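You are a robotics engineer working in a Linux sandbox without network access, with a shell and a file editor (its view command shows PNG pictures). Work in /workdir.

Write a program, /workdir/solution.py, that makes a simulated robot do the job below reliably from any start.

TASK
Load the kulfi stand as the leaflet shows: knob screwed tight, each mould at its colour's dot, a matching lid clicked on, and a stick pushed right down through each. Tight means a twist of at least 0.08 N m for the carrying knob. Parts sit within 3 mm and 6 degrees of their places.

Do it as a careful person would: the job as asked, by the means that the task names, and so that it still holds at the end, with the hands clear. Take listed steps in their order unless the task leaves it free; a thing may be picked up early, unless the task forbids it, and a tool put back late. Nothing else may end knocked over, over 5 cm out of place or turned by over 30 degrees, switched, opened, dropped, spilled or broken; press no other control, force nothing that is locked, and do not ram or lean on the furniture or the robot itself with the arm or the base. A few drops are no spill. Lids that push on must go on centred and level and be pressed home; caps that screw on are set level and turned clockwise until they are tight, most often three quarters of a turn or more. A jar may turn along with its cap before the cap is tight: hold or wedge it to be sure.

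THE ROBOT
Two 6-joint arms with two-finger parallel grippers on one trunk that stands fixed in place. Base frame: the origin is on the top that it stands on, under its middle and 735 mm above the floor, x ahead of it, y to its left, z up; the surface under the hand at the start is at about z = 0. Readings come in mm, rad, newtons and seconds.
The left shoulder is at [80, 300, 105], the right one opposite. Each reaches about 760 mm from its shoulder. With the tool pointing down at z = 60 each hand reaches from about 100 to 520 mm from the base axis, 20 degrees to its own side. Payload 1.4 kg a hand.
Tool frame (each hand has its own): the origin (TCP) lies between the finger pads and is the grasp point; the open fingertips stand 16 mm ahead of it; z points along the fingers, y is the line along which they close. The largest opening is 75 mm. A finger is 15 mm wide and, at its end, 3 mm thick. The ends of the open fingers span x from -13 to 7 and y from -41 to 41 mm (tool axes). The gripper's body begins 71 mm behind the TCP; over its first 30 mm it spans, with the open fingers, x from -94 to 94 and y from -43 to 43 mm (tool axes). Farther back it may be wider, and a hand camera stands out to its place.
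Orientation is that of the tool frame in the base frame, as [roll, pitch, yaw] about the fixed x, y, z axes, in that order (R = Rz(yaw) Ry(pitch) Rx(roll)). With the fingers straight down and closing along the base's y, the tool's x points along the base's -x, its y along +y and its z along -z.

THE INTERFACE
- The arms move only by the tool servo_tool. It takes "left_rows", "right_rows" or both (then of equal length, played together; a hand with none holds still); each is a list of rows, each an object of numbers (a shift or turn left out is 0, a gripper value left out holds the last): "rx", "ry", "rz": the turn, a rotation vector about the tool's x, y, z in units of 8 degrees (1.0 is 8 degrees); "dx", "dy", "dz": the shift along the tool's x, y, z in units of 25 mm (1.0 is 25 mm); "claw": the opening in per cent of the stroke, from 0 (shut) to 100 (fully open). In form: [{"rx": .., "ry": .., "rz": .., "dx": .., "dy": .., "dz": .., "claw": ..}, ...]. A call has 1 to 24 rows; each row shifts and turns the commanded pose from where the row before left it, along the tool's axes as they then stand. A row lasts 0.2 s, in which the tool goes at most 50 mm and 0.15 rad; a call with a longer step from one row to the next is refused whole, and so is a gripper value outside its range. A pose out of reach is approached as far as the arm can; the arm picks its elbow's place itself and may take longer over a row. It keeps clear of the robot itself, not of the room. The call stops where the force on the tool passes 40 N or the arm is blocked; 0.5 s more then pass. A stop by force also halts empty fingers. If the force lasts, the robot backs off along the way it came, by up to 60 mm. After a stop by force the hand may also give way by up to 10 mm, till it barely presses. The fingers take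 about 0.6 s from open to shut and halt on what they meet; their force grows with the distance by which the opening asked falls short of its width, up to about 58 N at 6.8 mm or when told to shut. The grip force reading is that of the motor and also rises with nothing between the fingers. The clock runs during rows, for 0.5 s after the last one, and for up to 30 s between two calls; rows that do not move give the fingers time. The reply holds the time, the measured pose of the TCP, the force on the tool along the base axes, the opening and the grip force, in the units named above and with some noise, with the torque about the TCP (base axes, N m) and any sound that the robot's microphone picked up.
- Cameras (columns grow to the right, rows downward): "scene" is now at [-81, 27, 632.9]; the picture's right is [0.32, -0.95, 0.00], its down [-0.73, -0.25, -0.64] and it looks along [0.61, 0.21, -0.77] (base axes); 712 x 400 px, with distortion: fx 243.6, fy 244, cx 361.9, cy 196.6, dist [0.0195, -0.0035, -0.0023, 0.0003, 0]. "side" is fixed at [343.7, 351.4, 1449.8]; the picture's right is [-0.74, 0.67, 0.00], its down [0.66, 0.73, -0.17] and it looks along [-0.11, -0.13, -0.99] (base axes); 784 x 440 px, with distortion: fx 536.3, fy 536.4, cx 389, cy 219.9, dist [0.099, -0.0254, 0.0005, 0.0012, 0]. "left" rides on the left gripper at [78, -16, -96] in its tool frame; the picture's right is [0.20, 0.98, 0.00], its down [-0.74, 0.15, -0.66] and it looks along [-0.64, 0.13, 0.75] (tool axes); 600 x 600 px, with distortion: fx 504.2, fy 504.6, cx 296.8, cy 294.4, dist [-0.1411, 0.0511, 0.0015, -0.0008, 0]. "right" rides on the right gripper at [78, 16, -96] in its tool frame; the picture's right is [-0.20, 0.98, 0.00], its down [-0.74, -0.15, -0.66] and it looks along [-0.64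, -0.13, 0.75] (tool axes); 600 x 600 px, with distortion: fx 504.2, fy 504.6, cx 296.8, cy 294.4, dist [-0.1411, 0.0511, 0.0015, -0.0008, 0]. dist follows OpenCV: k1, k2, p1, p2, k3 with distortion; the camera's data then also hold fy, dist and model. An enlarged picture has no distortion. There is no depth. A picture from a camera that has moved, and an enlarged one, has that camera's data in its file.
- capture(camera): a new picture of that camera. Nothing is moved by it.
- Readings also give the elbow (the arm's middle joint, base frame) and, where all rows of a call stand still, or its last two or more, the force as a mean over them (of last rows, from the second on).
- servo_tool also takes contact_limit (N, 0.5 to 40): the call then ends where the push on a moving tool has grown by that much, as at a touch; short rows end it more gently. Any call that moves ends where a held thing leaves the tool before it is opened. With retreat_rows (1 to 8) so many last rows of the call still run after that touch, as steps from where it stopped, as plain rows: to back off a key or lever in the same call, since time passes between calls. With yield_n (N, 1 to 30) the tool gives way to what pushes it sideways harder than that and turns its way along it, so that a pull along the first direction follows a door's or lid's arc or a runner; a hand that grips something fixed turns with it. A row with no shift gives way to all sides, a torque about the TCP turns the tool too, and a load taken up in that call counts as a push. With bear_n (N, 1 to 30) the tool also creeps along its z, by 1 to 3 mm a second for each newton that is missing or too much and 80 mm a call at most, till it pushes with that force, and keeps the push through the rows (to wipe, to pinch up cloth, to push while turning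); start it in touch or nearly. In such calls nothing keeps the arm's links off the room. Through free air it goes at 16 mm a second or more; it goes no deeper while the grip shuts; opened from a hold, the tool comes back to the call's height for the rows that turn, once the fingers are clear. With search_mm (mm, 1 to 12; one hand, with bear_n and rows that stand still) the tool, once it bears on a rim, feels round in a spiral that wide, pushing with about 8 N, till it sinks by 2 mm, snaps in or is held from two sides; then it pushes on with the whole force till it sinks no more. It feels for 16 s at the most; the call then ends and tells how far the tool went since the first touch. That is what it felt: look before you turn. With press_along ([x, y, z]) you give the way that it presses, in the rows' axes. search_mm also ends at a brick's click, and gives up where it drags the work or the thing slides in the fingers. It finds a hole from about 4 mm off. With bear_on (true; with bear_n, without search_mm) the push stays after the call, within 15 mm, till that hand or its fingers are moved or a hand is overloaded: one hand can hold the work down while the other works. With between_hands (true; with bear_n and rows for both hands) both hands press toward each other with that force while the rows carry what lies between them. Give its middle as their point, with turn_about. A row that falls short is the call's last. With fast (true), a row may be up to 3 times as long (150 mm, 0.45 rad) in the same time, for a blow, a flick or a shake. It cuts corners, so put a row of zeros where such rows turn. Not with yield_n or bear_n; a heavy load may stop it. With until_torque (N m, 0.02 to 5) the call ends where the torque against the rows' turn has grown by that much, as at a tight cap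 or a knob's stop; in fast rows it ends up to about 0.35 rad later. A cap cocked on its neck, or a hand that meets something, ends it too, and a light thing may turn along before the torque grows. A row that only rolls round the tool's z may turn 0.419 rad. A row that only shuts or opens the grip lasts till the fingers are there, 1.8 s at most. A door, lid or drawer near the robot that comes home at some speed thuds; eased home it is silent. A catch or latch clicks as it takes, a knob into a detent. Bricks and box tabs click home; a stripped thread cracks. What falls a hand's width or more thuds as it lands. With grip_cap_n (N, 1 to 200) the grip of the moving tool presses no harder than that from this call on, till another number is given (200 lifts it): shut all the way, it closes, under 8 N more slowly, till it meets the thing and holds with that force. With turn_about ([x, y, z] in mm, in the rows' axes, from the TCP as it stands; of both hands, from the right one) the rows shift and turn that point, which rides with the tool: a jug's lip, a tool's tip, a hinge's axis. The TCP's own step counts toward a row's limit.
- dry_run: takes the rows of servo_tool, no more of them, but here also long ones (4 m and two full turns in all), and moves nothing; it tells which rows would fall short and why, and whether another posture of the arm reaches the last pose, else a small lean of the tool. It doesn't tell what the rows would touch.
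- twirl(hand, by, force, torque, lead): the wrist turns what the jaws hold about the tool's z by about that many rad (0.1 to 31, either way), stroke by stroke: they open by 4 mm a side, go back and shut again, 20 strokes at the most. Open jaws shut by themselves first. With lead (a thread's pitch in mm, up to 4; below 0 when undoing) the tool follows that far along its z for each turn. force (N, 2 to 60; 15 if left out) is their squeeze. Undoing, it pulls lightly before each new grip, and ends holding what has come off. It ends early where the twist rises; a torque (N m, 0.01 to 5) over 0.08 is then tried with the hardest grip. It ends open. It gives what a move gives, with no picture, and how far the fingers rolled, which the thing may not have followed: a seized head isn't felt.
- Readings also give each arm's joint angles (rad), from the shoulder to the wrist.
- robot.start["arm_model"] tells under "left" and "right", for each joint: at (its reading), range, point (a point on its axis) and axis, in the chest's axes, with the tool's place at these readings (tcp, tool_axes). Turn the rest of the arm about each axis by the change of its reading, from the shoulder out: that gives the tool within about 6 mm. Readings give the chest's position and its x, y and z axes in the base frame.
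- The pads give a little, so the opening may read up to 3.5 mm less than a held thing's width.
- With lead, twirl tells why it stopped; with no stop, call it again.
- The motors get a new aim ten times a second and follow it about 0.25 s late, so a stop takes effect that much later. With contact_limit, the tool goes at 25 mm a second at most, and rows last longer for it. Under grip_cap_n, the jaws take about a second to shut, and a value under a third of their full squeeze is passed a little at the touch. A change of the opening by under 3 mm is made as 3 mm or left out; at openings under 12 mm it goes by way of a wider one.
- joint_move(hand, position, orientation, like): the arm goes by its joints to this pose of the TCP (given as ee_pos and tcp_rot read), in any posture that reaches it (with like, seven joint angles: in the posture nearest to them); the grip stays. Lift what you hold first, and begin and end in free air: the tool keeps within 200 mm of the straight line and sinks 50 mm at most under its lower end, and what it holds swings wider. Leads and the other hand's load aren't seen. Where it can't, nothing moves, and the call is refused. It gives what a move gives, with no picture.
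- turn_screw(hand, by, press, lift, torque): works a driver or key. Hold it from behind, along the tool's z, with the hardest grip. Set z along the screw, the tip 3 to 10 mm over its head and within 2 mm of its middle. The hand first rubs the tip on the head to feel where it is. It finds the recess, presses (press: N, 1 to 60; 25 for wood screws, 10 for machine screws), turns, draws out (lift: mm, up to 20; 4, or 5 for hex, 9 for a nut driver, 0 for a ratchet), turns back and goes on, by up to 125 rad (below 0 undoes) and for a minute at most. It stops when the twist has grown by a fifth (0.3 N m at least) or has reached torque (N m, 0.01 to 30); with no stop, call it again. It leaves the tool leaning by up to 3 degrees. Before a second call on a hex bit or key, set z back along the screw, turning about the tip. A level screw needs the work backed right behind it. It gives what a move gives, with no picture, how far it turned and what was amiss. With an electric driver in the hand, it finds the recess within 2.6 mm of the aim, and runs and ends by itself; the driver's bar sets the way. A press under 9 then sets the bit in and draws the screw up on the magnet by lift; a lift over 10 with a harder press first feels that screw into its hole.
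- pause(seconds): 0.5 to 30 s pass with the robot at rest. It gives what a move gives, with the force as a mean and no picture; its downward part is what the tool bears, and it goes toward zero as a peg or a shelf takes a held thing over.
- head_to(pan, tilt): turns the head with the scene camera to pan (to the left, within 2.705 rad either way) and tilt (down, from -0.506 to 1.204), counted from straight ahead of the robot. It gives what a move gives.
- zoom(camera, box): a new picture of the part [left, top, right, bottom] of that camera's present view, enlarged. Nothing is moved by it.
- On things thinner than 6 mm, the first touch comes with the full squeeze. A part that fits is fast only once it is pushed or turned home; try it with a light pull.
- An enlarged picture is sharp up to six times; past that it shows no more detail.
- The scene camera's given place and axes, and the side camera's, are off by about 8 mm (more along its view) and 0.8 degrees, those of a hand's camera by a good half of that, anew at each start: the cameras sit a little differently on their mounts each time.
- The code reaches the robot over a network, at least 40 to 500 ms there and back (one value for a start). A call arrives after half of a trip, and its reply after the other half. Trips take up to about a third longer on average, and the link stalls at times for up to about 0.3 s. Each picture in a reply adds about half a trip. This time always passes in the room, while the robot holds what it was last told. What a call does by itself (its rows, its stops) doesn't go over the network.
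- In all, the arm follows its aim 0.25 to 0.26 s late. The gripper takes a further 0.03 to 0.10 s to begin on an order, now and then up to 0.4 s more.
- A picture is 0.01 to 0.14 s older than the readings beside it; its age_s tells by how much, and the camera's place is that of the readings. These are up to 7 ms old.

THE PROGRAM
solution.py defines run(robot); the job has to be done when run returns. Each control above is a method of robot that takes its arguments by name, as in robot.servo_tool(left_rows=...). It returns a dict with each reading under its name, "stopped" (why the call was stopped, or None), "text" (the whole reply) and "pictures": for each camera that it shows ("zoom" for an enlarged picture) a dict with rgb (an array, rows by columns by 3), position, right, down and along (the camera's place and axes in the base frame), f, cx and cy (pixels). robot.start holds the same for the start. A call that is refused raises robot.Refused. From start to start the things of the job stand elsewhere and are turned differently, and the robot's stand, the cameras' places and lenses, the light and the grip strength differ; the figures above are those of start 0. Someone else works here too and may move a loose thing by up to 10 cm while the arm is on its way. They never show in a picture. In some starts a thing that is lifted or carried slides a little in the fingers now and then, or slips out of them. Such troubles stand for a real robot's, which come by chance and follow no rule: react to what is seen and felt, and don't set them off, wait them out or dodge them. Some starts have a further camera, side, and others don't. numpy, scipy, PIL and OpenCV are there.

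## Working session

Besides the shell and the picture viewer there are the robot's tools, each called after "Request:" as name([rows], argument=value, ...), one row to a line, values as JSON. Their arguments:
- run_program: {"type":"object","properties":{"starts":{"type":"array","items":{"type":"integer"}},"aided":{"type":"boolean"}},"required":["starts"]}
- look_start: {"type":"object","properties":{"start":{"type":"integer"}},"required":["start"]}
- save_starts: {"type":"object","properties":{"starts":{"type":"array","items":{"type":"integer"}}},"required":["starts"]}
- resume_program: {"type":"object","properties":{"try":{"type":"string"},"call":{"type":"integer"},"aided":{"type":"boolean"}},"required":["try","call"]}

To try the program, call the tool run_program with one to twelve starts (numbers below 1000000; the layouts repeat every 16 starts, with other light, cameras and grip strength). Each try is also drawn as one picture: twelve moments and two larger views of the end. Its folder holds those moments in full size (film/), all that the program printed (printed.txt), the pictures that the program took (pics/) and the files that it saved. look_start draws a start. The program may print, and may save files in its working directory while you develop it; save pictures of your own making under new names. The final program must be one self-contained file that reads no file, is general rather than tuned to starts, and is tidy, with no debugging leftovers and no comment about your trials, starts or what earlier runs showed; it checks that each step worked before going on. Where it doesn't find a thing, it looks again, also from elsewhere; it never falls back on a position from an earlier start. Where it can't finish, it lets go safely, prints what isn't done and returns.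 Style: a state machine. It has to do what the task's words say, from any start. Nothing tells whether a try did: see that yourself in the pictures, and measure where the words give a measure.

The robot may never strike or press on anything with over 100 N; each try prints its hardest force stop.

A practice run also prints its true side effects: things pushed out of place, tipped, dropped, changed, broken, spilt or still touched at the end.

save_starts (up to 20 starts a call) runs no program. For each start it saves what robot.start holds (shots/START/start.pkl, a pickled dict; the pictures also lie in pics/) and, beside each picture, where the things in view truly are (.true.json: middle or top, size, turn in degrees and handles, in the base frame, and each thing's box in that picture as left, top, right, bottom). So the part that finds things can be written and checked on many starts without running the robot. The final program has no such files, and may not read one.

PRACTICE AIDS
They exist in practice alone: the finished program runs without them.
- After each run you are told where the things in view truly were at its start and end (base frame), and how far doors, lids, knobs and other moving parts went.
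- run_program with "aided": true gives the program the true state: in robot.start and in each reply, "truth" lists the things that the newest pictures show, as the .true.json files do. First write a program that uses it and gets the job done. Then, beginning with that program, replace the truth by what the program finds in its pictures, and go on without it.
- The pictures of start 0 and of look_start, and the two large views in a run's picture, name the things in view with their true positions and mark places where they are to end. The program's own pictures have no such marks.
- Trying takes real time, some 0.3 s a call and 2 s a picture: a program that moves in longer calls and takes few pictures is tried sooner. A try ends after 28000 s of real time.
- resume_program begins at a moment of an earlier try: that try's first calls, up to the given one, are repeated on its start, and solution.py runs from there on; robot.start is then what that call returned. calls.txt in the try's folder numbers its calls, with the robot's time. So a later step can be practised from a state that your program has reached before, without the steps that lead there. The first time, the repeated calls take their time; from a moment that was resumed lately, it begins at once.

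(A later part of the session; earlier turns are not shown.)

```bash
cd /workdir && cat src/f_cal.py src/g_look.py
```

```text
# ---------------------------------------------------------------- calibration

class Calibration:
    """Finds the errors of both arms and of the head from sightings of things that stood still."""

    def __init__(self, room, cameras):
        self.room, self.cameras = room, cameras
        self.sightings, self.tips = [], []

    def add_fingers(self, arm):
        """Note where the hand camera sees its own open fingertips."""
        tool = Pose(*arm.pose)
        view = arm.look(tool.at(8), 100)
        view.hides = None
        pose = best_fit(view, FINGERS, tool, (4, 4, 0.1 * DEG))
        SHOW(view, [(FINGERS, pose)], f'fingers {tool.local(pose.origin)}', None, tool)  #dev
        if pose.support > 0.75:
            self.tips.append((arm, (pose.origin - view.eye) @ view.frame))

    def add(self, view, landmark, pose):
        """Note a free fit of the stand or of an upright part."""
        if landmark is not STAND and (pose.support < 0.65 or lean(pose.axis) > 6 * DEG):
            return
        point = pose.origin if landmark is STAND else pose.at(landmark.shape.height * 0.9)
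        self.sightings.append((*view.source, landmark, (point - view.eye) @ view.frame, view.frame.T @ pose.frame))

    def solve(self, level_spread=20.0):
        """level_spread is how closely the parts are held to the height of the table or a board."""
        parts = list(dict.fromkeys(s[2] for s in self.sightings if s[2] is not STAND))
        spread = np.concatenate([camera.SPREAD for camera in self.cameras])
        bounds = np.cumsum([len(camera.SPREAD) for camera in self.cameras])
        stand = self.room.stand
        first = np.r_[np.concatenate([camera.errors for camera in self.cameras]) / spread,
                      stand.origin[:2], np.arctan2(stand.frame[1, 0], stand.frame[0, 0]) / DEG,
                      np.ravel([part.pose.origin for part in parts])]
        groups = []
        for camera in self.cameras:
            own = [s for s in self.sightings if s[0] is camera]
            if own:
                states = [s[1] for s in own]
                state = np.array(states) if isinstance(camera, Arm) else tuple(map(np.array, zip(*states)))
                index = np.array([len(parts) if s[2] is STAND else parts.index(s[2]) for s in own])
                groups.append((camera, state, index, np.array([s[3] for s in own]), np.array([s[4] for s in own])))
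        heights = np.array([part.shape.height * 0.9 for part in parts] + [0.0])

        def unpack(x):
            errors = dict(zip(self.cameras, np.split(x[:bounds[-1]] * spread, bounds[:-1])))
            x0, y0, yaw = x[bounds[-1]:bounds[-1] + 3]
            feet = np.vstack([x[bounds[-1] + 3:].reshape(-1, 3), [x0, y0, DECK]])
            return errors, feet, turn(UP * yaw * DEG)

        def misses(x):
            errors, feet, axes = unpack(x)
            levels = feet[:-1, 2]
            terms = [x[:bounds[-1]], (levels - np.where(levels > BOARD / 2, BOARD, 0)) / level_spread]
            for camera, state, index, seen, seen_axes in groups:
                eyes, frames = camera.camera(state, errors[camera])
                off = np.einsum("ni,nij->nj", (feet + heights[:, None] * UP)[index] - eyes, frames) - seen
                reach = np.linalg.norm(seen, axis=1, keepdims=True)
                deep = (off * seen / reach).sum(1, keepdims=True)
                terms += [(off - deep * seen / reach) / (0.2 + 0.001 * reach), deep / (0.2 + 0.005 * reach)]
                whole = index == len(parts)
                if whole.any():
                    twist = Rotation.from_matrix(frames[whole] @ seen_axes[whole] @ axes.T).as_rotvec()
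                    terms.append(twist / (0.0008 * DEG * reach[whole]))
            terms += [(arm.lens(errors[arm]).local(np.zeros(3)) - seen) / [0.2, 0.3, 0.7] for arm, seen in self.tips]
            return np.concatenate([term.ravel() for term in terms])

        def robust(x):
            terms = misses(x)
            data = terms[bounds[-1]:]
            return np.r_[terms[:bounds[-1]], data / (1 + (data / 2) ** 2) ** 0.25]

        solution = least_squares(robust, first, method="lm", max_nfev=40 * len(first))
        errors, feet, axes = unpack(solution.x)
        for camera in self.cameras:
            camera.correct(errors[camera])
        for part, foot in zip(parts, feet):
            part.pose = upright(foot)
        self.room.stand = Pose(feet[-1], axes)
        LOG('calib n', len(self.sightings), 'rms', np.sqrt(np.mean(misses(solution.x)[bounds[-1]:] ** 2)), 'stand', feet[-1], *[np.r_[e[:9] / DEG, e[9:]].round(1) if len(e) > 6 else '' for e in errors.values()], 'levels', feet[:-1, 2].round(1))  #dev


# ---------------------------------------------------------------- finding things

COUNTS = {KNOB: 1, MOULD: 6, LID: 6, STICK: 6}


def resting_ways(shape, usual):
    """(axes, height of the middle) for the ways in which a part stands, or else may lie."""
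    if usual:
        levels = (0, BOARD) if shape is LID else (BOARD,) if shape is STICK else (BOARD, 0)
        return [(np.eye(3), level + shape.height / 2) for level in levels]
    tilt, height, count = {LID: (25, 19, 8), MOULD: (83.5, 22, 24), KNOB: (72, 17, 16), STICK: (90, 10, 48)}[shape]
    return [(turn(heading(angle) * tilt * DEG), height) for angle in np.arange(count) * 2 * np.pi / count]


class Eyes:
    """Finds, measures and keeps track of the stand and the parts."""

    def __init__(self, robot, room, arms):
        self.robot, self.room, self.arms = robot, room, arms
        self.head = Head(robot)
        self.calibration = Calibration(room, [*arms, self.head])

    def stand_in(self, view, centre, radius):
        """The stand as the view shows it, turned to match what is known of it."""
        pose = find_stand(view, centre, radius)
        if pose and self.room.stand and pose.frame[:, 0] @ self.room.stand.frame[:, 0] < 0:
            pose.frame = pose.frame @ turn(UP * np.pi)
        SHOW(view, [(STAND, pose)], 'stand')  #dev
        return pose

    def register(self, arm, point):
        """Measure the stand with all that is fitted in it from where the hand is now; returns the view.

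        The joints have some play, so only what one picture shows is exactly placed against each other.
        """
        room, view = self.room, arm.look(point, 170)
        lines = [visible_outline(view, STAND, room.stand, room.cover(STAND))]
        lines += [visible_outline(view, part.shape, part.pose, room.cover(part)) for part in room.parts if part.done]
        whole = Lines(lines, point)
        moved = best_fit(view, whole, upright((0, 0, 0)), (2.5, 1.5, 0.05 * DEG), enough=0.6)
        SHOW(view, [(whole, moved)], 'register', None, upright((0, 0, 0)))  #dev
        if moved.support < 0.35:
            raise Trouble("the stand is not as it was")
        room.stand = carried(room.stand, moved.origin, moved.frame)
        for part in room.parts:
            if part.done:
                part.pose = carried(part.pose, moved.origin, moved.frame)
        return view

    def cover(self, shape, pose, *ignore):
        """What hides a part; one that stands as high as the boards may be in a holder."""
        racked = shape in (MOULD, STICK) and abs(pose.origin[2] - BOARD) < 6 and lean(pose.axis) < 10 * DEG
        return self.room.cover(*ignore, below=HOLDER if racked else -np.inf)

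    def measure(self, view, part, radius, spread):
        """The part's pose if the view shows it within radius of where it should be, else None."""
        guess = part.pose
        hidden = self.cover(part.shape, guess, part)
        places = grid_around(guess.origin, radius, 2.0)
        scores = scan(view, part.shape, guess.frame, places, hidden)
        starts = [guess] + [Pose(places[scores.argmax()], guess.frame)] * bool(scores.max() > 0.1)
        pose = None
        for start in starts:
            if pose is None or (pose.support < 0.85 and gap(start.origin, pose.origin) > 1.5):
                found = best_fit(view, part.shape, start, spread, hidden)
                pose = max(pose or found, found, key=lambda p: p.support)
        good = pose.support > 0.5 and self.colour(view, part.shape, pose) == part.colour
        SHOW(view, [(part.shape, pose)], f'{part} {good}', hidden, guess)  #dev
        return pose if good else None

    def in_sight(self, view, part):
        points = part.pose.world(part.shape.hull)
        points = points[part.pose.local(points)[:, 2] > part.shape.height - 30]
        return (view.shows(points) & ~self.room.cover(part)(points, view.eye)).mean() > 0.85

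    def review(self, view, shapes, radius):
        """Measure the loose parts that the view should show, and return those that it does."""
        seen = []
        for part in self.room.parts:
            if part.shape in shapes and part.ring is None and not part.lost and self.in_sight(view, part):
                pose = self.measure(view, part, radius, self.resting(part, 10))
                part.lost = pose is None
                if pose:
                    part.pose = pose
                    seen.append(part)
        return seen

    @staticmethod
    def resting(part, level):
        """How far a resting part may be from where it is thought to be, for a fit."""
        if part.shape is STICK:
            return level, 1.5, 1.5 * DEG
        return level, level, (1.5 if lean(part.pose.axis) < 7 * DEG else 4) * DEG

    @staticmethod
    def colour(view, shape, pose):
        skin = pose.world(shape.skin)
        skin = skin[view.shows(skin)]
        names = FLAVOURS if shape.colour == "any" else [shape.colour]
        shares = {name: view.paint(name, skin).sum() / max(len(skin), 1) for name in names}
        best = max(shares, key=shares.get)
        return best if shares[best] > 0.3 else None

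    @staticmethod
    def vivid(view, shape, pose, colour):
        """Whether the part has a stronger colour than furniture and print of the same hue."""
        if shape is STICK:
            end = visible_outline(view, STICK, pose, lambda points, eye: pose.local(points)[:, 2] < 112.6)
            pixels = view.project(end[0])
            edges = view.nearest_edges(pixels, view.normals(*end), np.full(len(pixels), 1.0))[1] if len(pixels) else [0]
            return np.mean(edges) > 0.7 and sample(view.value, view.project(pose.world(shape.skin))).mean() > 0.25
        if shape is not MOULD:
            return True
        side = pose.world(shape.skin[6:])
        side = side[view.shows(side)]
        level = {"orange": 0.66, "pink": 0.36, "green": 0.36}[colour]
        return len(side) > 2 and np.median(sample(view.saturation, view.project(side))) > level

    def missing(self, shape):
        return COUNTS[shape] - sum(not part.lost for part in self.room.all(shape))

    def overview(self):
        """Pictures of the whole table from the head."""
        return [self.head.look(np.array([270.0, y, 40]), 360) for y in (-330, -110, 110, 340)]

    def leads(self, views, shape, usual):
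        """The likeliest poses of unknown parts of a shape, each with the view that shows it best."""
        cells = np.stack(np.meshgrid(np.arange(40, 500, 2.5), np.arange(-520, 620, 2.5), [0.0]), -1).reshape(-1, 3)
        cells, leads = cells[self.room.fence(cells) > -5], []
        for frame, height in resting_ways(shape, usual):
            places = cells + UP * height - frame @ shape.middle
            hidden = self.cover(shape, Pose(UP * height - frame @ shape.middle, frame))
            scores = np.zeros((len(views), len(places)))
            for score, view in zip(scores, views):
                shown = view.covers(places + frame @ shape.middle * 1.8, 8)
                score[shown] = scan(view, shape, frame, places[shown], hidden) if shown.any() else 0
            total = np.sort(scores, 0)[-3:].clip(0).sum(0) * (scores.max(0) > 0.26)
            for _ in range(16 if usual else 5):
                best = total.argmax()
                if total[best] > 0:
                    leads.append((total[best], Pose(places[best], frame), views[scores[:, best].argmax()]))
                    total[np.linalg.norm(places - places[best], axis=1) < 9 + shape.radius / 2] = 0
        return [lead[1:] for lead in sorted(leads, key=lambda lead: -lead[0])[:40]]

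    def bears_out(self, view, shape, pose, colour):
        """Whether the view shows such a part at this pose."""
        hidden = self.cover(shape, pose)
        if len(visible_outline(view, shape, pose, hidden)[0]) < 0.45 * len(shape.outline(pose.local(view.eye))[0]):
            return False
        found = best_fit(view, shape, pose, (1.5, 1.5, 1 * DEG), hidden, enough=0.65)
        return (found.support > 0.62 and np.linalg.norm(found.world(shape.middle) - pose.world(shape.middle)) < 6
                and self.colour(view, shape, found) == colour and self.vivid(view, shape, found, colour))

    def discover(self, views, shape, usual, others=(), needed=2):
        """Add unknown parts that are borne out from enough places; returns where others may lie."""
        hints = []
        for guess, view in self.leads(views, shape, usual) if self.missing(shape) > 0 else ():
            if self.missing(shape) <= 0 or self.taken(view, shape, guess):
                continue
            hidden = self.cover(shape, guess)
            spread = (2, 1.5, 1.5 * DEG) if shape is STICK and usual else (8, 6, (2 if usual else 12) * DEG)
            pose = best_fit(view, shape, guess, spread, hidden)
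            colour = self.colour(view, shape, pose)
            if pose.support < 0.55 or not colour or self.taken(view, shape, pose):
                continue
            witnesses = [other for other in (*views, *others) if self.bears_out(other, shape, pose, colour)]
            count = len({tuple(np.round(other.eye / 20)) for other in witnesses})
            SHOW(view, [(shape, pose)], f'discover {shape.name} {colour} {count}', hidden, guess)  #dev
            if count >= needed:
                self.admit(shape, colour, fit(witnesses, shape, pose, spread, hidden, (1.8, 1.2, 0.8, 0.6)))
            elif count:
                hints.append((shape, pose.world(shape.middle)))
        return hints

    def census(self, views, others=()):
        """Add the missing parts that the views show, however they rest; returns places worth a look."""
        hints = [hint for usual in (True, False) for shape in COUNTS
                 for hint in self.discover(views, shape, usual, others)]
        return [place for shape, place in hints if self.missing(shape) > 0]

    def complete(self):
        return all(self.missing(shape) <= 0 for shape in COUNTS)

    def taken(self, view, shape, pose):
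        """Whether known parts fill this place, or cover it in the view."""
        core = np.array([pose.at(shape.height * share) for share in (0.2, 0.5, 0.8)])
        if self.room.distance(core, self.room.holders).min() < min(shape.radius - 1, 8):
            return True
        return self.room.cover()(pose.world(shape.skin), view.eye).mean() > 0.5

    def admit(self, shape, colour, pose):
        """Take a newly found part for a lost one of its kind, or add it."""
        alike = [part for part in self.room.all(shape) if part.colour == colour]
        lost = [part for part in alike if part.lost]
        if lost:
            part = min(lost, key=lambda part: gap(part.pose.origin, pose.origin))
            part.pose, part.lost, part.ring, part.done = pose, False, None, False
        elif len(alike) < (2 if colour in FLAVOURS else COUNTS[shape]):
            self.room.parts.append(Part(shape, colour, pose))

    def vantage(self, arm, point, azimuth=None, tilt=15 * DEG, lowest=175.0):
        """Bring the hand camera to where it sees the point well, from about this direction."""
        if azimuth is None:
            azimuth = np.arctan2(*(point - arm.chain.base)[1::-1])
        turns, tilts, rays, heights = (a.ravel() for a in np.meshgrid(
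            np.arange(-120, 121, 15) * DEG, np.arange(0, 46, 5) * DEG, np.array([21, 27, 34]) * DEG,
            lowest + np.array([0, 20, 45])))
        frames = tool_frame(azimuth + turns, tilts)
        lens, aside = frames @ arm.mount.origin, np.full(len(rays), -arm.mount.origin[1] / 200)
        sights = np.einsum("nij,nj->ni", frames, np.column_stack([-np.sin(rays), aside, np.cos(rays)]))
        tcp = point - lens + sights * ((heights + lens[:, 2] - point[2]) / sights[:, 2])[:, None]
        q, slack = arm.postures(tcp, frames)
        cost = (np.abs(turns) + 2 * np.abs(tilts - tilt) + 2 * np.abs(rays - 21 * DEG)) / DEG + (heights - lowest) / 2
        able = np.flatnonzero(slack > 0.06)
        able = able[np.argsort(cost[able])][:250]
        able = able[arm.clearance(q[able], arm.STROKE) > 18] if len(able) else able
        if not len(able):
            return False
        blind = arm.sight(tcp[able], frames[able], point + 25 * UP, [STAND]) < 3
        arm.travel(q[able[np.argmin(cost[able] + 60 * blind)]], None if arm.load else arm.STROKE)
        return True
```

```bash
cd /workdir && cat src/h_hand.py
```

```text
# ---------------------------------------------------------------- taking and setting down

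@dataclass
class Grip:
    """How a part is taken: the point of its axis at height comes to the point pad of the tool."""

    height: float
    pad: tuple
    tilts: tuple        # angles in degrees between the fingers and the part's axis, best first
    width: float
    opening: float
    force: float
    hover: float        # how far above it the hand first looks
    lift: float


GRIPS = {KNOB: Grip(19.5, (0, 0, 0), (0,), 28.7, 46, 30, 45, 30),
         MOULD: Grip(81, (-2, 0, 0), (20, 25, 15), 41.6, 58, 30, 40, 50),
         LID: Grip(7.5, (0.5, 0, 12.5), (12, 18, 6, 24, 0), 49, 63, 40, 40, 35),
         STICK: Grip(104, (-1, 0, 3), (26, 30, 22), 7, 26, 50, 36, 45)}
# A lying part is taken aslant, so that it can be stood up, or else from above. Tilts and their costs:
LYING_TILTS = {-45: 0, 45: 0, -52: 8, 52: 8, -60: 16, 60: 16, 90: 300, -90: 300, 105: 300, -105: 300, 75: 300, -75: 300}
SPINS = turn(np.outer(np.arange(0, 360, 7.5) * DEG, UP))


def tool_for(hold, pose):
    """The TCP and tool axes that bring a part with this hold to this pose."""
    frame = pose.frame @ hold.frame.T
    return pose.origin - frame @ hold.origin, frame


def aligned(pose, frame):
    """The same place and axis as pose, with the spin about the axis taken from frame."""
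    return Pose(pose.origin, swing(frame[:, 2], pose.axis) @ frame, pose.support)


class Hands:
    """Takes parts and sets them down, with a look before and after each step."""

    def __init__(self, room, eyes):
        self.room, self.eyes, self.right = room, eyes, eyes.arms[1]

    def rate(self, arm, tcp, frames, rise, opening, ignore, floor):
        """A cost for coming down on each tool pose from rise above it; infinite where it can't be done."""
        cost = np.zeros(len(tcp))
        postures, slack = zip(*(arm.postures(tcp + UP * rise * share, frames) for share in (0, 0.3, 0.65, 1)))
        slack = np.min(slack, 0)
        able = slack > -np.inf
        if able.any():
            free = np.min([arm.clearance(q[able], opening, ignore, False, floor) for q in postures], 0)
            cost[able] = np.where(free > 1, 5 * np.maximum(14 - free, 0), np.inf)
        cost += np.interp(slack, [-0.1, 0, 0.12], [180, 30, 0]) + arm.effort(postures[-1], arm.posture) / 60
        return np.where(able, cost + np.abs(postures[0][:, 5]) * 8, np.inf)

    def plan_grip(self, arm, part, pose):
        """The cost of taking the part from a pose, the hold to aim for, and the part's axes spun to suit it."""
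        grip, plans = GRIPS[part.shape], []
        point = pose.at(grip.height)
        floor = 0.0 if point[2] < 24 and pose.world(part.shape.hull)[:, 2].min() < BOARD / 2 else BOARD
        pad, tilts = grip.pad, dict(zip(grip.tilts, range(0, 99, 8)))
        if lean(pose.axis) > 50 * DEG:
            pad, tilts = (0, 0, max(grip.pad[2], 19 - part.shape.radius)), LYING_TILTS
        for tilt, penalty in tilts.items():
            axes = tool_frame(0, tilt * DEG).T
            hold = Pose(pad - axes[:, 2] * grip.height, axes)
            frames = pose.frame @ SPINS @ axes.T
            tcp = point - frames @ pad
            cost = self.rate(arm, tcp, frames, grip.hover, grip.opening, [part], floor) + penalty
            cost += 200 * np.abs(frames[:, 2, 1]) + 40 * (arm.sight(tcp, frames, point, [part]) < 2)
            if floor == 0:
                tips = tcp[:, None] + np.array([[0, 1, 0], [0, -1, 0]]) * (grip.opening / 2 + 2) @ frames.mT
                cost += 6 * (10 - self.room.elbow_room(tips).min(1).clip(0, 10))
            plans.append((cost.min(), hold, pose.frame @ SPINS[cost.argmin()]))
        return min(plans, key=lambda plan: plan[0])

    def sight(self, arm, part, radius, spread, view=None):
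        """Measure a part afresh with the hand camera."""
        shape = part.shape
        view = view or arm.look(part.pose.world(shape.middle), 2 * max(shape.radius, shape.height / 2.4) + 2 * radius + 25)
        pose = self.eyes.measure(view, part, radius, spread)
        if pose is None:
            part.lost, part.done, part.ring = True, False, None
            raise Trouble(f"the {part} is not where it was")
        part.pose = aligned(pose, part.pose.frame)

    def sight_fitted(self, arm, part):
        """Measure a part in the stand against the stand."""
        view = self.eyes.register(arm, part.pose.at(part.shape.height - 12))
        self.sight(arm, part, 4, (2, 1.5, 1 * DEG) if part.done else (3, 4, 2 * DEG), view)

    def take(self, arm, part, lift=True):
        grip = GRIPS[part.shape]
        for _ in range(3):
            cost, hold, part.pose.frame = self.plan_grip(arm, part, part.pose)
            LOG('plan_grip', str(part), 'cost', cost, 'tilt', lean(-hold.axis) / DEG)  #dev
            if cost == np.inf:
                raise Trouble(f"the {arm.hand} hand cannot get at the {part}")
            expected = part.pose
            arm.travel(arm.postures(*tool_for(hold, expected.raised(grip.hover)))[0], grip.opening)
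            self.sight(arm, part, 20, self.eyes.resting(part, 6))
            if gap(part.pose.origin, expected.origin) < 8:
                break
        arm.settle(*tool_for(hold, part.pose.raised(grip.hover * 0.7)), within=2)
        arm.creep(*tool_for(hold, part.pose))
        self.sight(arm, part, 4, self.eyes.resting(part, 2))
        tcp, frame = tool_for(hold, part.pose)
        LOG('take off', (tcp - arm.pose[0]) @ frame)  #dev
        if np.linalg.norm(tcp - arm.pose[0]) > 9:
            raise Trouble(f"the hand was stopped short of the {part}")
        arm.settle(tcp, frame, within=1)
        self.grasp(arm, part)
        if lift:
            part.ring = None
            arm.creep(tcp + UP * grip.lift, frame)
            self.inspect(arm)

    def grasp(self, arm, part):
        grip, tool = GRIPS[part.shape], Pose(*arm.pose)
        arm.jaws(0, grip_cap_n=grip.force)
        if abs(arm.opening - grip.width + 1.5) > 4:
            arm.jaws(grip.opening)
            raise Trouble(f"the fingers did not close on the {part}")
        arm.load, arm.hold = part, Pose(tool.local(part.pose.origin), tool.frame.T @ part.pose.frame)
        arm.hold.origin[1] -= arm.hold.at(grip.height)[1]

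    def inspect(self, arm, view=None):
        """Measure how the part lies in the fingers; it may have slid or swung in them."""
        part, tool = arm.load, Pose(*arm.pose)
        shape, grip = part.shape, GRIPS[part.shape]
        view = view or arm.look(part.pose.world(shape.middle), 2 * max(shape.radius, shape.height / 2.4) + 40)
        expected, best = part.pose, None
        for sink, swung in ((0, 0), (5, 0), (0, -12), (0, 12), (10, 0), (5, -12), (5, 12), (0, -25), (0, 25)):
            if best is None or best.support < 0.7:
                pivot, rotation = expected.at(grip.height), turn(tool.frame[:, 1] * swung * DEG)
                part.pose = Pose(pivot - UP * sink + rotation @ (expected.origin - pivot), rotation @ expected.frame)
                pose = self.eyes.measure(view, part, 4, (1.0, 2.5, 1.5 * DEG) if shape is STICK else (3, 3, 4 * DEG))
                best = pose if pose and (best is None or pose.support > best.support + 0.05) else best
        part.pose = aligned(best, expected.frame) if best else expected
        if best is None:
            raise Trouble(f"the {part} is not seen in the fingers")
        arm.hold = Pose(tool.local(part.pose.origin), tool.frame.T @ part.pose.frame)
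        LOG('hold', arm.hold.at(grip.height), arm.hold.axis / DEG)  #dev

    def plan_bring(self, arm, target, hover, ignore):
        """The cost of bringing the held part down on a pose, and the posture at hover above it."""
        frames = target.frame @ SPINS @ arm.hold.frame.T
        tcp = target.origin - frames @ arm.hold.origin
        cost = self.rate(arm, tcp, frames, hover, GRIPS[arm.load.shape].width + 12, ignore, 0.0)
        cost += 40 * (arm.sight(tcp + UP * hover, frames, target.origin + UP * hover * 0.7, [STAND, *ignore]) < 2)
        if lean(target.axis) > 50 * DEG:
            cost += 400 * np.abs(frames[:, 2, 1])
        return cost.min(), arm.postures(tcp[cost.argmin()] + UP * hover, frames[cost.argmin()])[0]

    def bring(self, arm, target, hover, ignore):
        """Carry the part to hover above a pose."""
        cost, posture = self.plan_bring(arm, target, hover, ignore)
        LOG('bring', str(arm.load), 'cost', cost)  #dev
        if cost == np.inf:
            raise Trouble(f"the {arm.hand} hand cannot bring the {arm.load} to its place")
        arm.travel(posture)
        self.inspect(arm)

    def aim(self, arm, target):
        """The tool pose that brings the held part to the target without spinning it."""
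        return tool_for(arm.hold, aligned(target, arm.load.pose.frame))

    def enter(self, arm, ring, mouth, until):
        """Centre the held part by sight at mouth above its seat, and lower it to until above it."""
        part, room = arm.load, self.room
        arm.settle(*self.aim(arm, room.seat(part.shape, ring).raised(mouth + 4)), within=2.5)
        for attempt in range(8):
            self.inspect(arm, self.eyes.register(arm, part.pose.at(min(part.shape.height / 2, 25))))
            seat = room.seat(part.shape, ring)
            LOG('centre', seat.local(part.pose.origin), lean(part.pose.axis) / DEG)  #dev
            if gap(seat.at(mouth), part.pose.origin) < 0.7 + 0.1 * attempt:
                break
            arm.nudge(*self.aim(arm, seat.raised(mouth + 3)))
        arm.creep(*self.aim(arm, seat.raised(until)))
        for feel in (False, True):
            if feel:
                arm.push(-seat.axis, 10, search_mm=4)
            self.inspect(arm)
            LOG('entered', seat.local(part.pose.origin))  #dev
            if seat.local(part.pose.origin)[2] < mouth - 3:
                part.ring = ring
                return
        raise Trouble(f"the {part} did not go in")

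    def twist(self, arm, arc):
        """Turn the held knob clockwise as far as the wrist goes; returns whether it resisted twice running."""
        stuck = False
        while (angle := min(arm.reading[5] + 100 * DEG, 170 * DEG)) > 12 * DEG:
            tcp, frame = arm.pose
            stopped = arm.slide(tcp - UP * (angle / (2 * np.pi) + 0.3), turn(-UP * angle) @ frame,
                                arc=arc, until_torque=0.2)
            LOG('stroke', angle_between(frame, arm.pose[1]) / DEG, angle / DEG)  #dev
            if not stopped:
                break
            if stuck and angle_between(frame, arm.pose[1]) < 10 * DEG:
                return True
            stuck, arc = True, 0.05
        return False

    def wind_back(self, arm):
        """Let go of the knob, turn the hand back and take hold again."""
        knob, arm.load = arm.load, None
        arm.jaws(GRIPS[KNOB].opening)
        tcp, frame = arm.pose
        arm.slide(tcp, turn(UP * min(85 * DEG - arm.reading[5], 170 * DEG)) @ frame, arc=0.14)
        self.sight(arm, knob, 4, (3, 6, 3 * DEG))
        arm.settle(knob.pose.at(GRIPS[KNOB].height), swing(arm.pose[1][:, 2], -self.room.stand.axis) @ arm.pose[1])
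        self.grasp(arm, knob)

    def get_clear(self, arm):
        """Raise the hand over everything; it keeps hold of a part that is not in its place yet."""
        arm.check_load(wait=True)
        if arm.load and arm.load.ring is not None:
            self.let_go(arm, 5)
        tcp, frame = arm.pose
        heights = np.arange(tcp[2] + 5, 175, 5)[:, None]
        heights = heights[arm.postures(tcp * [1, 1, 0] + UP * heights, frame)[1] > -np.inf]
        if len(heights):
            arm.creep(tcp * [1, 1, 0] + UP * heights.max(), frame)

    def let_go(self, arm, rise):
        """Open the fingers and draw the hand up off the part."""
        part = arm.load
        arm.load = None
        arm.jaws(GRIPS[part.shape].width + 12)
        tcp, frame = arm.pose
        arm.creep(tcp + UP * rise, frame)

    def set_down(self, arm, place):
        """Stand the held part on the table; where the hold forbids that, lay it down for a better one."""
        part, shape = arm.load, arm.load.shape
        target = upright(place)
        if lean(-arm.hold.axis) > 68 * DEG or shape is STICK:
            ways = [Pose(place - frame @ shape.middle, frame) for frame, _ in resting_ways(shape, False)]
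            ways = [way.raised(-way.world(shape.hull)[:, 2].min()) for way in ways]
            taker = self.right if shape is STICK else arm
            target = min(ways, key=lambda way: self.plan_bring(arm, way, 20, [])[0] + self.plan_grip(taker, part, way)[0])
        self.bring(arm, target, 20, [])
        arm.settle(*self.aim(arm, target.raised(6)), within=1.5)
        arm.creep(*self.aim(arm, target.raised(-0.5)))
        self.let_go(arm, GRIPS[shape].hover)
        self.sight(arm, part, 8, (6, 3, 3 * DEG))
```

```bash
cd /workdir && cat src/z_job.py; cat build.py; cat replay.py; ls dev; cat dev/sum.sh; cat dev/u2.py
```

```text
# ---------------------------------------------------------------- the job

class Job:
    """The state machine. Each state is a method that returns the next state, or None at the end."""

    def __init__(self, robot):
        self.robot, self.room = robot, Room()
        self.left, self.right = self.arms = [Arm(robot, hand, self.room) for hand in ("left", "right")]
        self.left.other, self.right.other = self.right, self.left
        self.eyes = Eyes(robot, self.room, self.arms)
        self.hands = Hands(self.room, self.eyes)
        self.album, self.hints = [], []

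    def run(self):
        state, troubles = self.survey, 0
        while state:
            LOG('STATE', state.__name__)  #dev
            if state.__name__ in STOP.split(): return  #dev
            try:
                state = state()
            except Trouble as trouble:
                print(f"{state.__name__}: {trouble}")
                LOG('TROUBLE', trouble)  #dev
                troubles += 1
                state = None if state == self.finish else self.recover if troubles < 6 else self.finish

    def park(self, arm):
        """Hold the hand high over its own side, out of the other arm's way."""
        side = np.sign(arm.chain.base[1])
        place = arm.chain.base + heading(side * 35 * DEG) * 210 + UP * 205
        if np.linalg.norm(arm.pose[0] - place) > 20:
            arm.travel(arm.postures(place, tool_frame(side * 35 * DEG, 20 * DEG))[0])

    def survey(self):
        """Find the stand and most parts with the scene camera."""
        eyes, head, room = self.eyes, self.eyes.head, self.room
        for arm in self.arms:
            tcp, frame = arm.pose
            outward = unit((tcp - arm.chain.base) * [1, 1, 0])
            arm.slide(tcp + UP * 25, frame)
            arm.slide(tcp * [1, 1, 0] + UP * 185, turn(np.cross(outward, UP) * 14 * DEG) @ frame)
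        self.robot.head_to(pan=0.0, tilt=1.0)
        head.look(np.array([280.0, 0, 0]), 900)
        room.stand = eyes.stand_in(head.look(np.array([280.0, -150, DECK]), 420), (280, -150), 220)
        view = head.look(room.stand.origin, 220)
        eyes.calibration.add(view, STAND, eyes.stand_in(view, room.stand.origin, 30))
        eyes.calibration.solve()
        room.note_fixtures()
        for arm in self.arms:
            self.park(arm)
        self.album = eyes.overview()
        for shape in (LID, MOULD, KNOB):
            eyes.discover(self.album, shape, usual=True, needed=1)
        room.note_fixtures()
        return self.calibrate

    def calibrate(self):
        """Look at the stand from several sides with each hand, and work out the arms' errors."""
        room, eyes = self.room, self.eyes
        for arm, sides in ((self.right, ((0, 15), (-55, 10), (-30, 30), (30, 32), (65, 12), (20, 5))),
                           (self.left, ((0, 12), (-30, 25), (30, 15)))):
            self.park(arm.other)
            ahead = np.arctan2(*(room.stand.origin - arm.chain.base)[1::-1])
            for side, tilt in sides:
                if eyes.vantage(arm, room.stand.origin, ahead + side * DEG, tilt * DEG):
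                    view = arm.look(room.stand.origin + 10 * UP, 200)
                    pose = eyes.stand_in(view, room.stand.origin, 70)
                    if pose:
                        eyes.calibration.add(view, STAND, pose)
        eyes.calibration.solve()
        return self.inventory

    def inventory(self):
        """Look at all parts from near by, and refine the calibration with them."""
        room, eyes = self.room, self.eyes
        seen = [(view, part, pose) for view in self.album for part in room.parts
                if eyes.in_sight(view, part) and (pose := eyes.measure(view, part, 10, eyes.resting(part, 10)))]
        for view, part, pose in seen:
            eyes.calibration.add(view, part, pose)
        near = []
        for arm, shapes, places in (
                (self.left, (LID, MOULD), ((-40, 210, 0), (-15, 270, 25), (-10, 160, -50), (15, 260, -25),
                                           (35, 290, 20), (55, 170, 45), (10, 220, 60), (-45, 130, -60))),
                (self.right, (KNOB,), ((38, 370, -30), (38, 370, 20), (-10, 190, -45), (-10, 250, 10), (-15, 200, 50)))):
            self.park(arm.other)
            for bearing, reach, side in places:
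                point = arm.chain.base + heading(bearing * DEG) * reach + UP * 50
                if eyes.vantage(arm, point, (bearing + side) * DEG):
                    eyes.calibration.add_fingers(arm)
                    near.append(arm.look(point, 400))
                    for part in eyes.review(near[-1], shapes, 25):
                        eyes.calibration.add(near[-1], part, part.pose)
                    eyes.calibration.solve()
        eyes.calibration.solve(0.7)
        for view in self.album + near:
            camera, state = view.source
            view.eye, view.frame = camera.camera(state, camera.errors)
        for view in self.album:
            room.note_table(view)
        DEV['job'], DEV['views'] = self, near + self.album  #dev
        if 'census' in STOP: return None  #dev
        self.hints = eyes.census(near + self.album)
        room.note_fixtures()
        TRUTH(self)  #dev
        return self.choose if eyes.complete() else self.search

    def spare(self, shape, colour):
        """The part of this kind to be fitted next."""
        loose = [part for part in self.room.all(shape) if part.colour == colour and not part.done and not part.lost]
        if not loose:
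            raise Trouble(f"no {colour} {shape.name} is in sight")
        held = [part for part in loose if part in (self.left.load, self.right.load)]
        return min(held or loose, key=lambda part: gap(part.pose.origin, self.right.chain.base))

    def free_spot(self):
        """A bare spot of the table that both hands reach."""
        places = grid_around(np.array([220.0, 20, 0]), 130, 10)
        reach = np.max([np.linalg.norm(places - arm.chain.base, axis=1) for arm in self.arms], 0)
        free = np.minimum(self.room.elbow_room(places), self.room.distance(places + 10 * UP, beyond=80.0) - 15)
        return places[np.argmax(4 * np.minimum(free, 55) - np.maximum(reach, 340) - 0.2 * np.abs(places[:, 0] - 210))]

    def fetch(self, part):
        """Get the part into the right hand, held from above; a far or lying one is set down on the way."""
        for _ in range(5):
            arm = next((arm for arm in self.arms if arm.load is part), None)
            if arm is None:
                arm = self.right if gap(part.pose.origin, self.right.chain.base) < 430 else self.left
                self.park(arm.other)
                self.hands.take(arm, part)
            if arm is self.right and lean(-arm.hold.axis) < (65 if part.shape is STICK else 38) * DEG:
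                return
            self.hands.set_down(arm, self.free_spot())
        raise Trouble(f"the {part} does not stay upright")

    def open_rings(self, shape):
        """The rings that still lack a part of this shape, the farthest first."""
        rings = [ring for ring in range(6) if not (part := self.room.in_ring(shape, ring)) or not part.done]
        return sorted(rings, key=lambda ring: -gap(self.room.stand.world(STAND.rings[ring]), self.right.chain.base))

    def choose(self):
        """Go on with the first step of the leaflet that is not done."""
        if not any(knob.done for knob in self.room.all(KNOB)):
            return self.screw if self.room.in_ring(KNOB, POST) else self.knob
        for shape, state in ((MOULD, self.mould), (LID, self.lid), (STICK, self.stick)):
            if self.open_rings(shape):
                return state
        return self.finish

    def knob(self):
        """Set the knob on the stand's stud."""
        arm, hands, room = self.right, self.hands, self.room
        knob, stud = self.spare(KNOB, "black"), POST_TOP - KNOB_SEAT
        self.fetch(knob)
        hands.bring(arm, room.seat(KNOB, POST), stud + 5, [])
        hands.enter(arm, POST, stud, THREAD - 1)
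        return self.screw

    def screw(self):
        """Turn the knob clockwise, stroke by stroke, until it resists on its shoulder."""
        arm, hands, room = self.right, self.hands, self.room
        knob = room.in_ring(KNOB, POST)
        if not arm.load:
            hands.take(arm, knob, lift=False)
        for _ in range(24):
            near = room.offset(knob)[1] < 1.6
            if hands.twist(arm, 0.05 if near else 0.12) and room.offset(knob)[1] < 2:
                hands.let_go(arm, 20)
                hands.sight_fitted(arm, knob)
                LOG('knob', room.offset(knob))  #dev
                knob.done = room.offset(knob)[1] < 2
                return self.choose
            hands.wind_back(arm)
        raise Trouble("the knob does not get tight")

    def mould(self):
        """Stand a mould in the ring at a dot of its colour."""
        arm, hands, room = self.right, self.hands, self.room
        ring = self.open_rings(MOULD)[0]
        mould, depth = self.spare(MOULD, STAND.COLOURS[ring]), DECK - MOULD_SEAT
        self.fetch(mould)
        hands.bring(arm, room.seat(MOULD, ring), depth + 8, [])
        hands.enter(arm, ring, depth, 12)
        arm.settle(*hands.aim(arm, room.seat(MOULD, ring).raised(12)), within=0.8)
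        arm.creep(*hands.aim(arm, room.seat(MOULD, ring).raised(-4)))
        hands.let_go(arm, 35)
        hands.sight_fitted(arm, mould)
        LOG('seated', room.offset(mould))  #dev
        mould.done = True
        return self.choose

    def lid(self):
        """Click a lid on a mould of its colour."""
        arm, hands, room = self.right, self.hands, self.room
        ring = self.open_rings(LID)[0]
        mould = room.in_ring(MOULD, ring)
        lid, depth = self.spare(LID, mould.colour), MOULD.height - LID_SEAT
        self.fetch(lid)
        hands.bring(arm, room.seat(LID, ring), depth + 34, [mould])
        hands.sight_fitted(arm, mould)
        hands.enter(arm, ring, depth, 4)
        LOG('before push', room.offset(lid))  #dev
        clicked = arm.push(-room.stand.axis, 25)
        LOG('after push', clicked, room.offset(lid))  #dev
        hands.let_go(arm, 35)
        hands.sight_fitted(arm, lid)
        LOG('seated', room.offset(lid))  #dev
        lid.done = True
        return self.choose

    def stick(self):
        """Push a stick right down through a lid."""
        arm, hands, room = self.right, self.hands, self.room
        ring = self.open_rings(STICK)[0]
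        mould, lid = room.in_ring(MOULD, ring), room.in_ring(LID, ring)
        stick, depth = self.spare(STICK, "wood"), LID_SEAT + LID.height - STICK_SEAT
        self.fetch(stick)
        hands.bring(arm, room.seat(STICK, ring), depth + 10, [mould, lid])
        hands.sight_fitted(arm, lid)
        hands.enter(arm, ring, depth, depth - 20)
        arm.creep(*hands.aim(arm, room.seat(STICK, ring).raised(5)))
        LOG('before push', room.offset(stick))  #dev
        clicked = arm.push(-room.stand.axis, 20)
        LOG('after push', clicked, room.offset(stick))  #dev
        hands.let_go(arm, 30)
        hands.sight_fitted(arm, stick)
        LOG('seated', room.offset(stick))  #dev
        stick.done = True
        return self.choose

    def recover(self):
        """Get the hands clear, and look for what has gone missing."""
        for arm in self.arms:
            self.hands.get_clear(arm)
        return self.choose if self.eyes.complete() else self.search

    def search(self):
        """Look for missing parts with the head, and then from near by, at the likeliest places first."""
        eyes, room = self.eyes, self.room
        for arm in self.arms:
            self.park(arm)
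        overview = eyes.overview()
        last = [part.pose.world(part.shape.middle) * [1, 1, 0] + 30 * UP for part in room.parts if part.lost]
        tour = [np.array([x, y, 30.0]) for x in (150, 320) for y in range(-400, 481, 160)]
        tour.sort(key=lambda place: min((gap(place, other) for other in last), default=-place[1]))
        places, visited = eyes.census(overview)[:2] + self.hints[:2] + last + tour, []
        self.hints = []
        while places and not eyes.complete():
            place = places.pop(0)
            if all(gap(place, other) > 35 for other in visited):
                visited.append(place)
                arm = self.right if place[1] < 60 else self.left
                self.park(arm.other)
                ahead = np.arctan2(*(place - arm.chain.base)[1::-1])
                views = [arm.look(place, 300) for side in (-45, 0, 45) if eyes.vantage(arm, place, ahead + side * DEG)]
                places[:0] = eyes.census(views, overview)[:1] if views else []
        if not any(part.done for part in room.parts):
            room.note_fixtures()
        return self.choose if eyes.complete() else self.finish

    def finish(self):
        """Put away what is held, draw the hands clear and tell what is not done."""
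        for arm in self.arms:
            self.hands.get_clear(arm)
            self.park(arm)
        return None


def run(robot):
    Job(robot).run()
import glob,sys,re,os
def text(final=False,resume=()):
    s=''.join(open(f).read() for f in sorted(glob.glob('/workdir/src/*.py')))
    if final: return ''.join(l for l in s.splitlines(True) if not l.rstrip().endswith('#dev'))
    return s+open('/workdir/dev/devpart.py').read()+f'RESUME = {resume!r}\nSTOP = {os.environ.get("STOP","")!r}\nDROP = {os.environ.get("DROP","")!r}\n'
if __name__=='__main__':
    a=sys.argv[1:]
    s=text(True) if a==['final'] else text(False,(sorted(glob.glob(f'/workdir/runs/{a[0]}*'))[0],int(a[1])) if a else ())
    compile(s,'solution.py','exec'); open('/workdir/solution.py','w').write(s); print(len(s.splitlines()),'lines')
import sys,os,glob,shutil,build
src=sorted(glob.glob(f'/workdir/runs/{sys.argv[1]}*'))[0]; upto=int(sys.argv[2]) if len(sys.argv)>2 else 10**6
shutil.rmtree('/tmp/rp',ignore_errors=True); os.makedirs('/tmp/rp'); os.chdir('/tmp/rp')
s=build.text(False,(src,upto)); open('/tmp/rp/sol.py','w').write(s); G={'__name__':'sol'}
import types; m=types.ModuleType('sol'); sys.modules['sol']=m
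exec(compile(s,'/tmp/rp/sol.py','exec'),m.__dict__); m.DEV['draw']=True
class Dead:
    Refused=RuntimeError
    def __getattr__(s,n): raise SystemExit('replay over')
m.run(Dead())
base0.py
c1.py
devpart.py
ed.py
exp1.py
g1.pkl
g1.py
g2.pkl
g2.py
g3.py
g4.py
g5.pkl
g5.py
g6.py
g7.py
g8.py
kin0.py
lib.py
mont.py
sum.sh
t1.py
t2.py
t3.pkl
t3.py
t4.py
t5.pkl
t5.py
t6.py
t7.py
t8.py
t9.py
u1.py
u1b.py
u2.py
u3.py
u4.py
u5.py
u6.py
views.py
vis0.py
#!/bin/bash
# sum.sh RUN [pattern]: key lines of a run's log
for d in /workdir/runs/$1*; do echo "== $d"; grep -E "${2:-TROUBLE|seated|knob \(|push|Trace|Error|END|STATE (search|finish)|click|thud|crack}" $d/log.txt | grep -v truth | cut -c1-${3:-200}; done
exec(open('/workdir/dev/t6.py').read().split('OUT=')[0])
def recs(run):
    f=open(sorted(glob.glob(f'/workdir/runs/{run}*'))[0]+'/rec.pkl','rb'); o=[]
    while True:
        try: o.append(pickle.load(f))
        except Exception: return o
if __name__=='__main__':
  for run in sys.argv[1:]:
    Rr=recs(run); rb=R(); rb.start=Rr[0][2]
    for h in ("right",):
        a=Arm(rb,h,None); p,F=a.pose; qprev=a.reading; print(run,h)
        for n,(name,kw,r) in enumerate(Rr):
            if name=='servo_tool' and h+'_rows' in kw:
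                for row in kw[h+'_rows']:
                    p=p+F@np.array([row.get(k,0) for k in('dx','dy','dz')])*25; F=F@turn(np.array([row.get(k,0) for k in('rx','ry','rz')])*8*DEG)
                a.read(r); qc=a.chain.inverse(p,F)
                print(n,'dq',np.round((a.reading-qprev)/DEG).astype(int),'lag',(qc-a.reading)/DEG,'mm',p-a.pose[0],'F',r[h+'_ft_force']); qprev=a.reading
```

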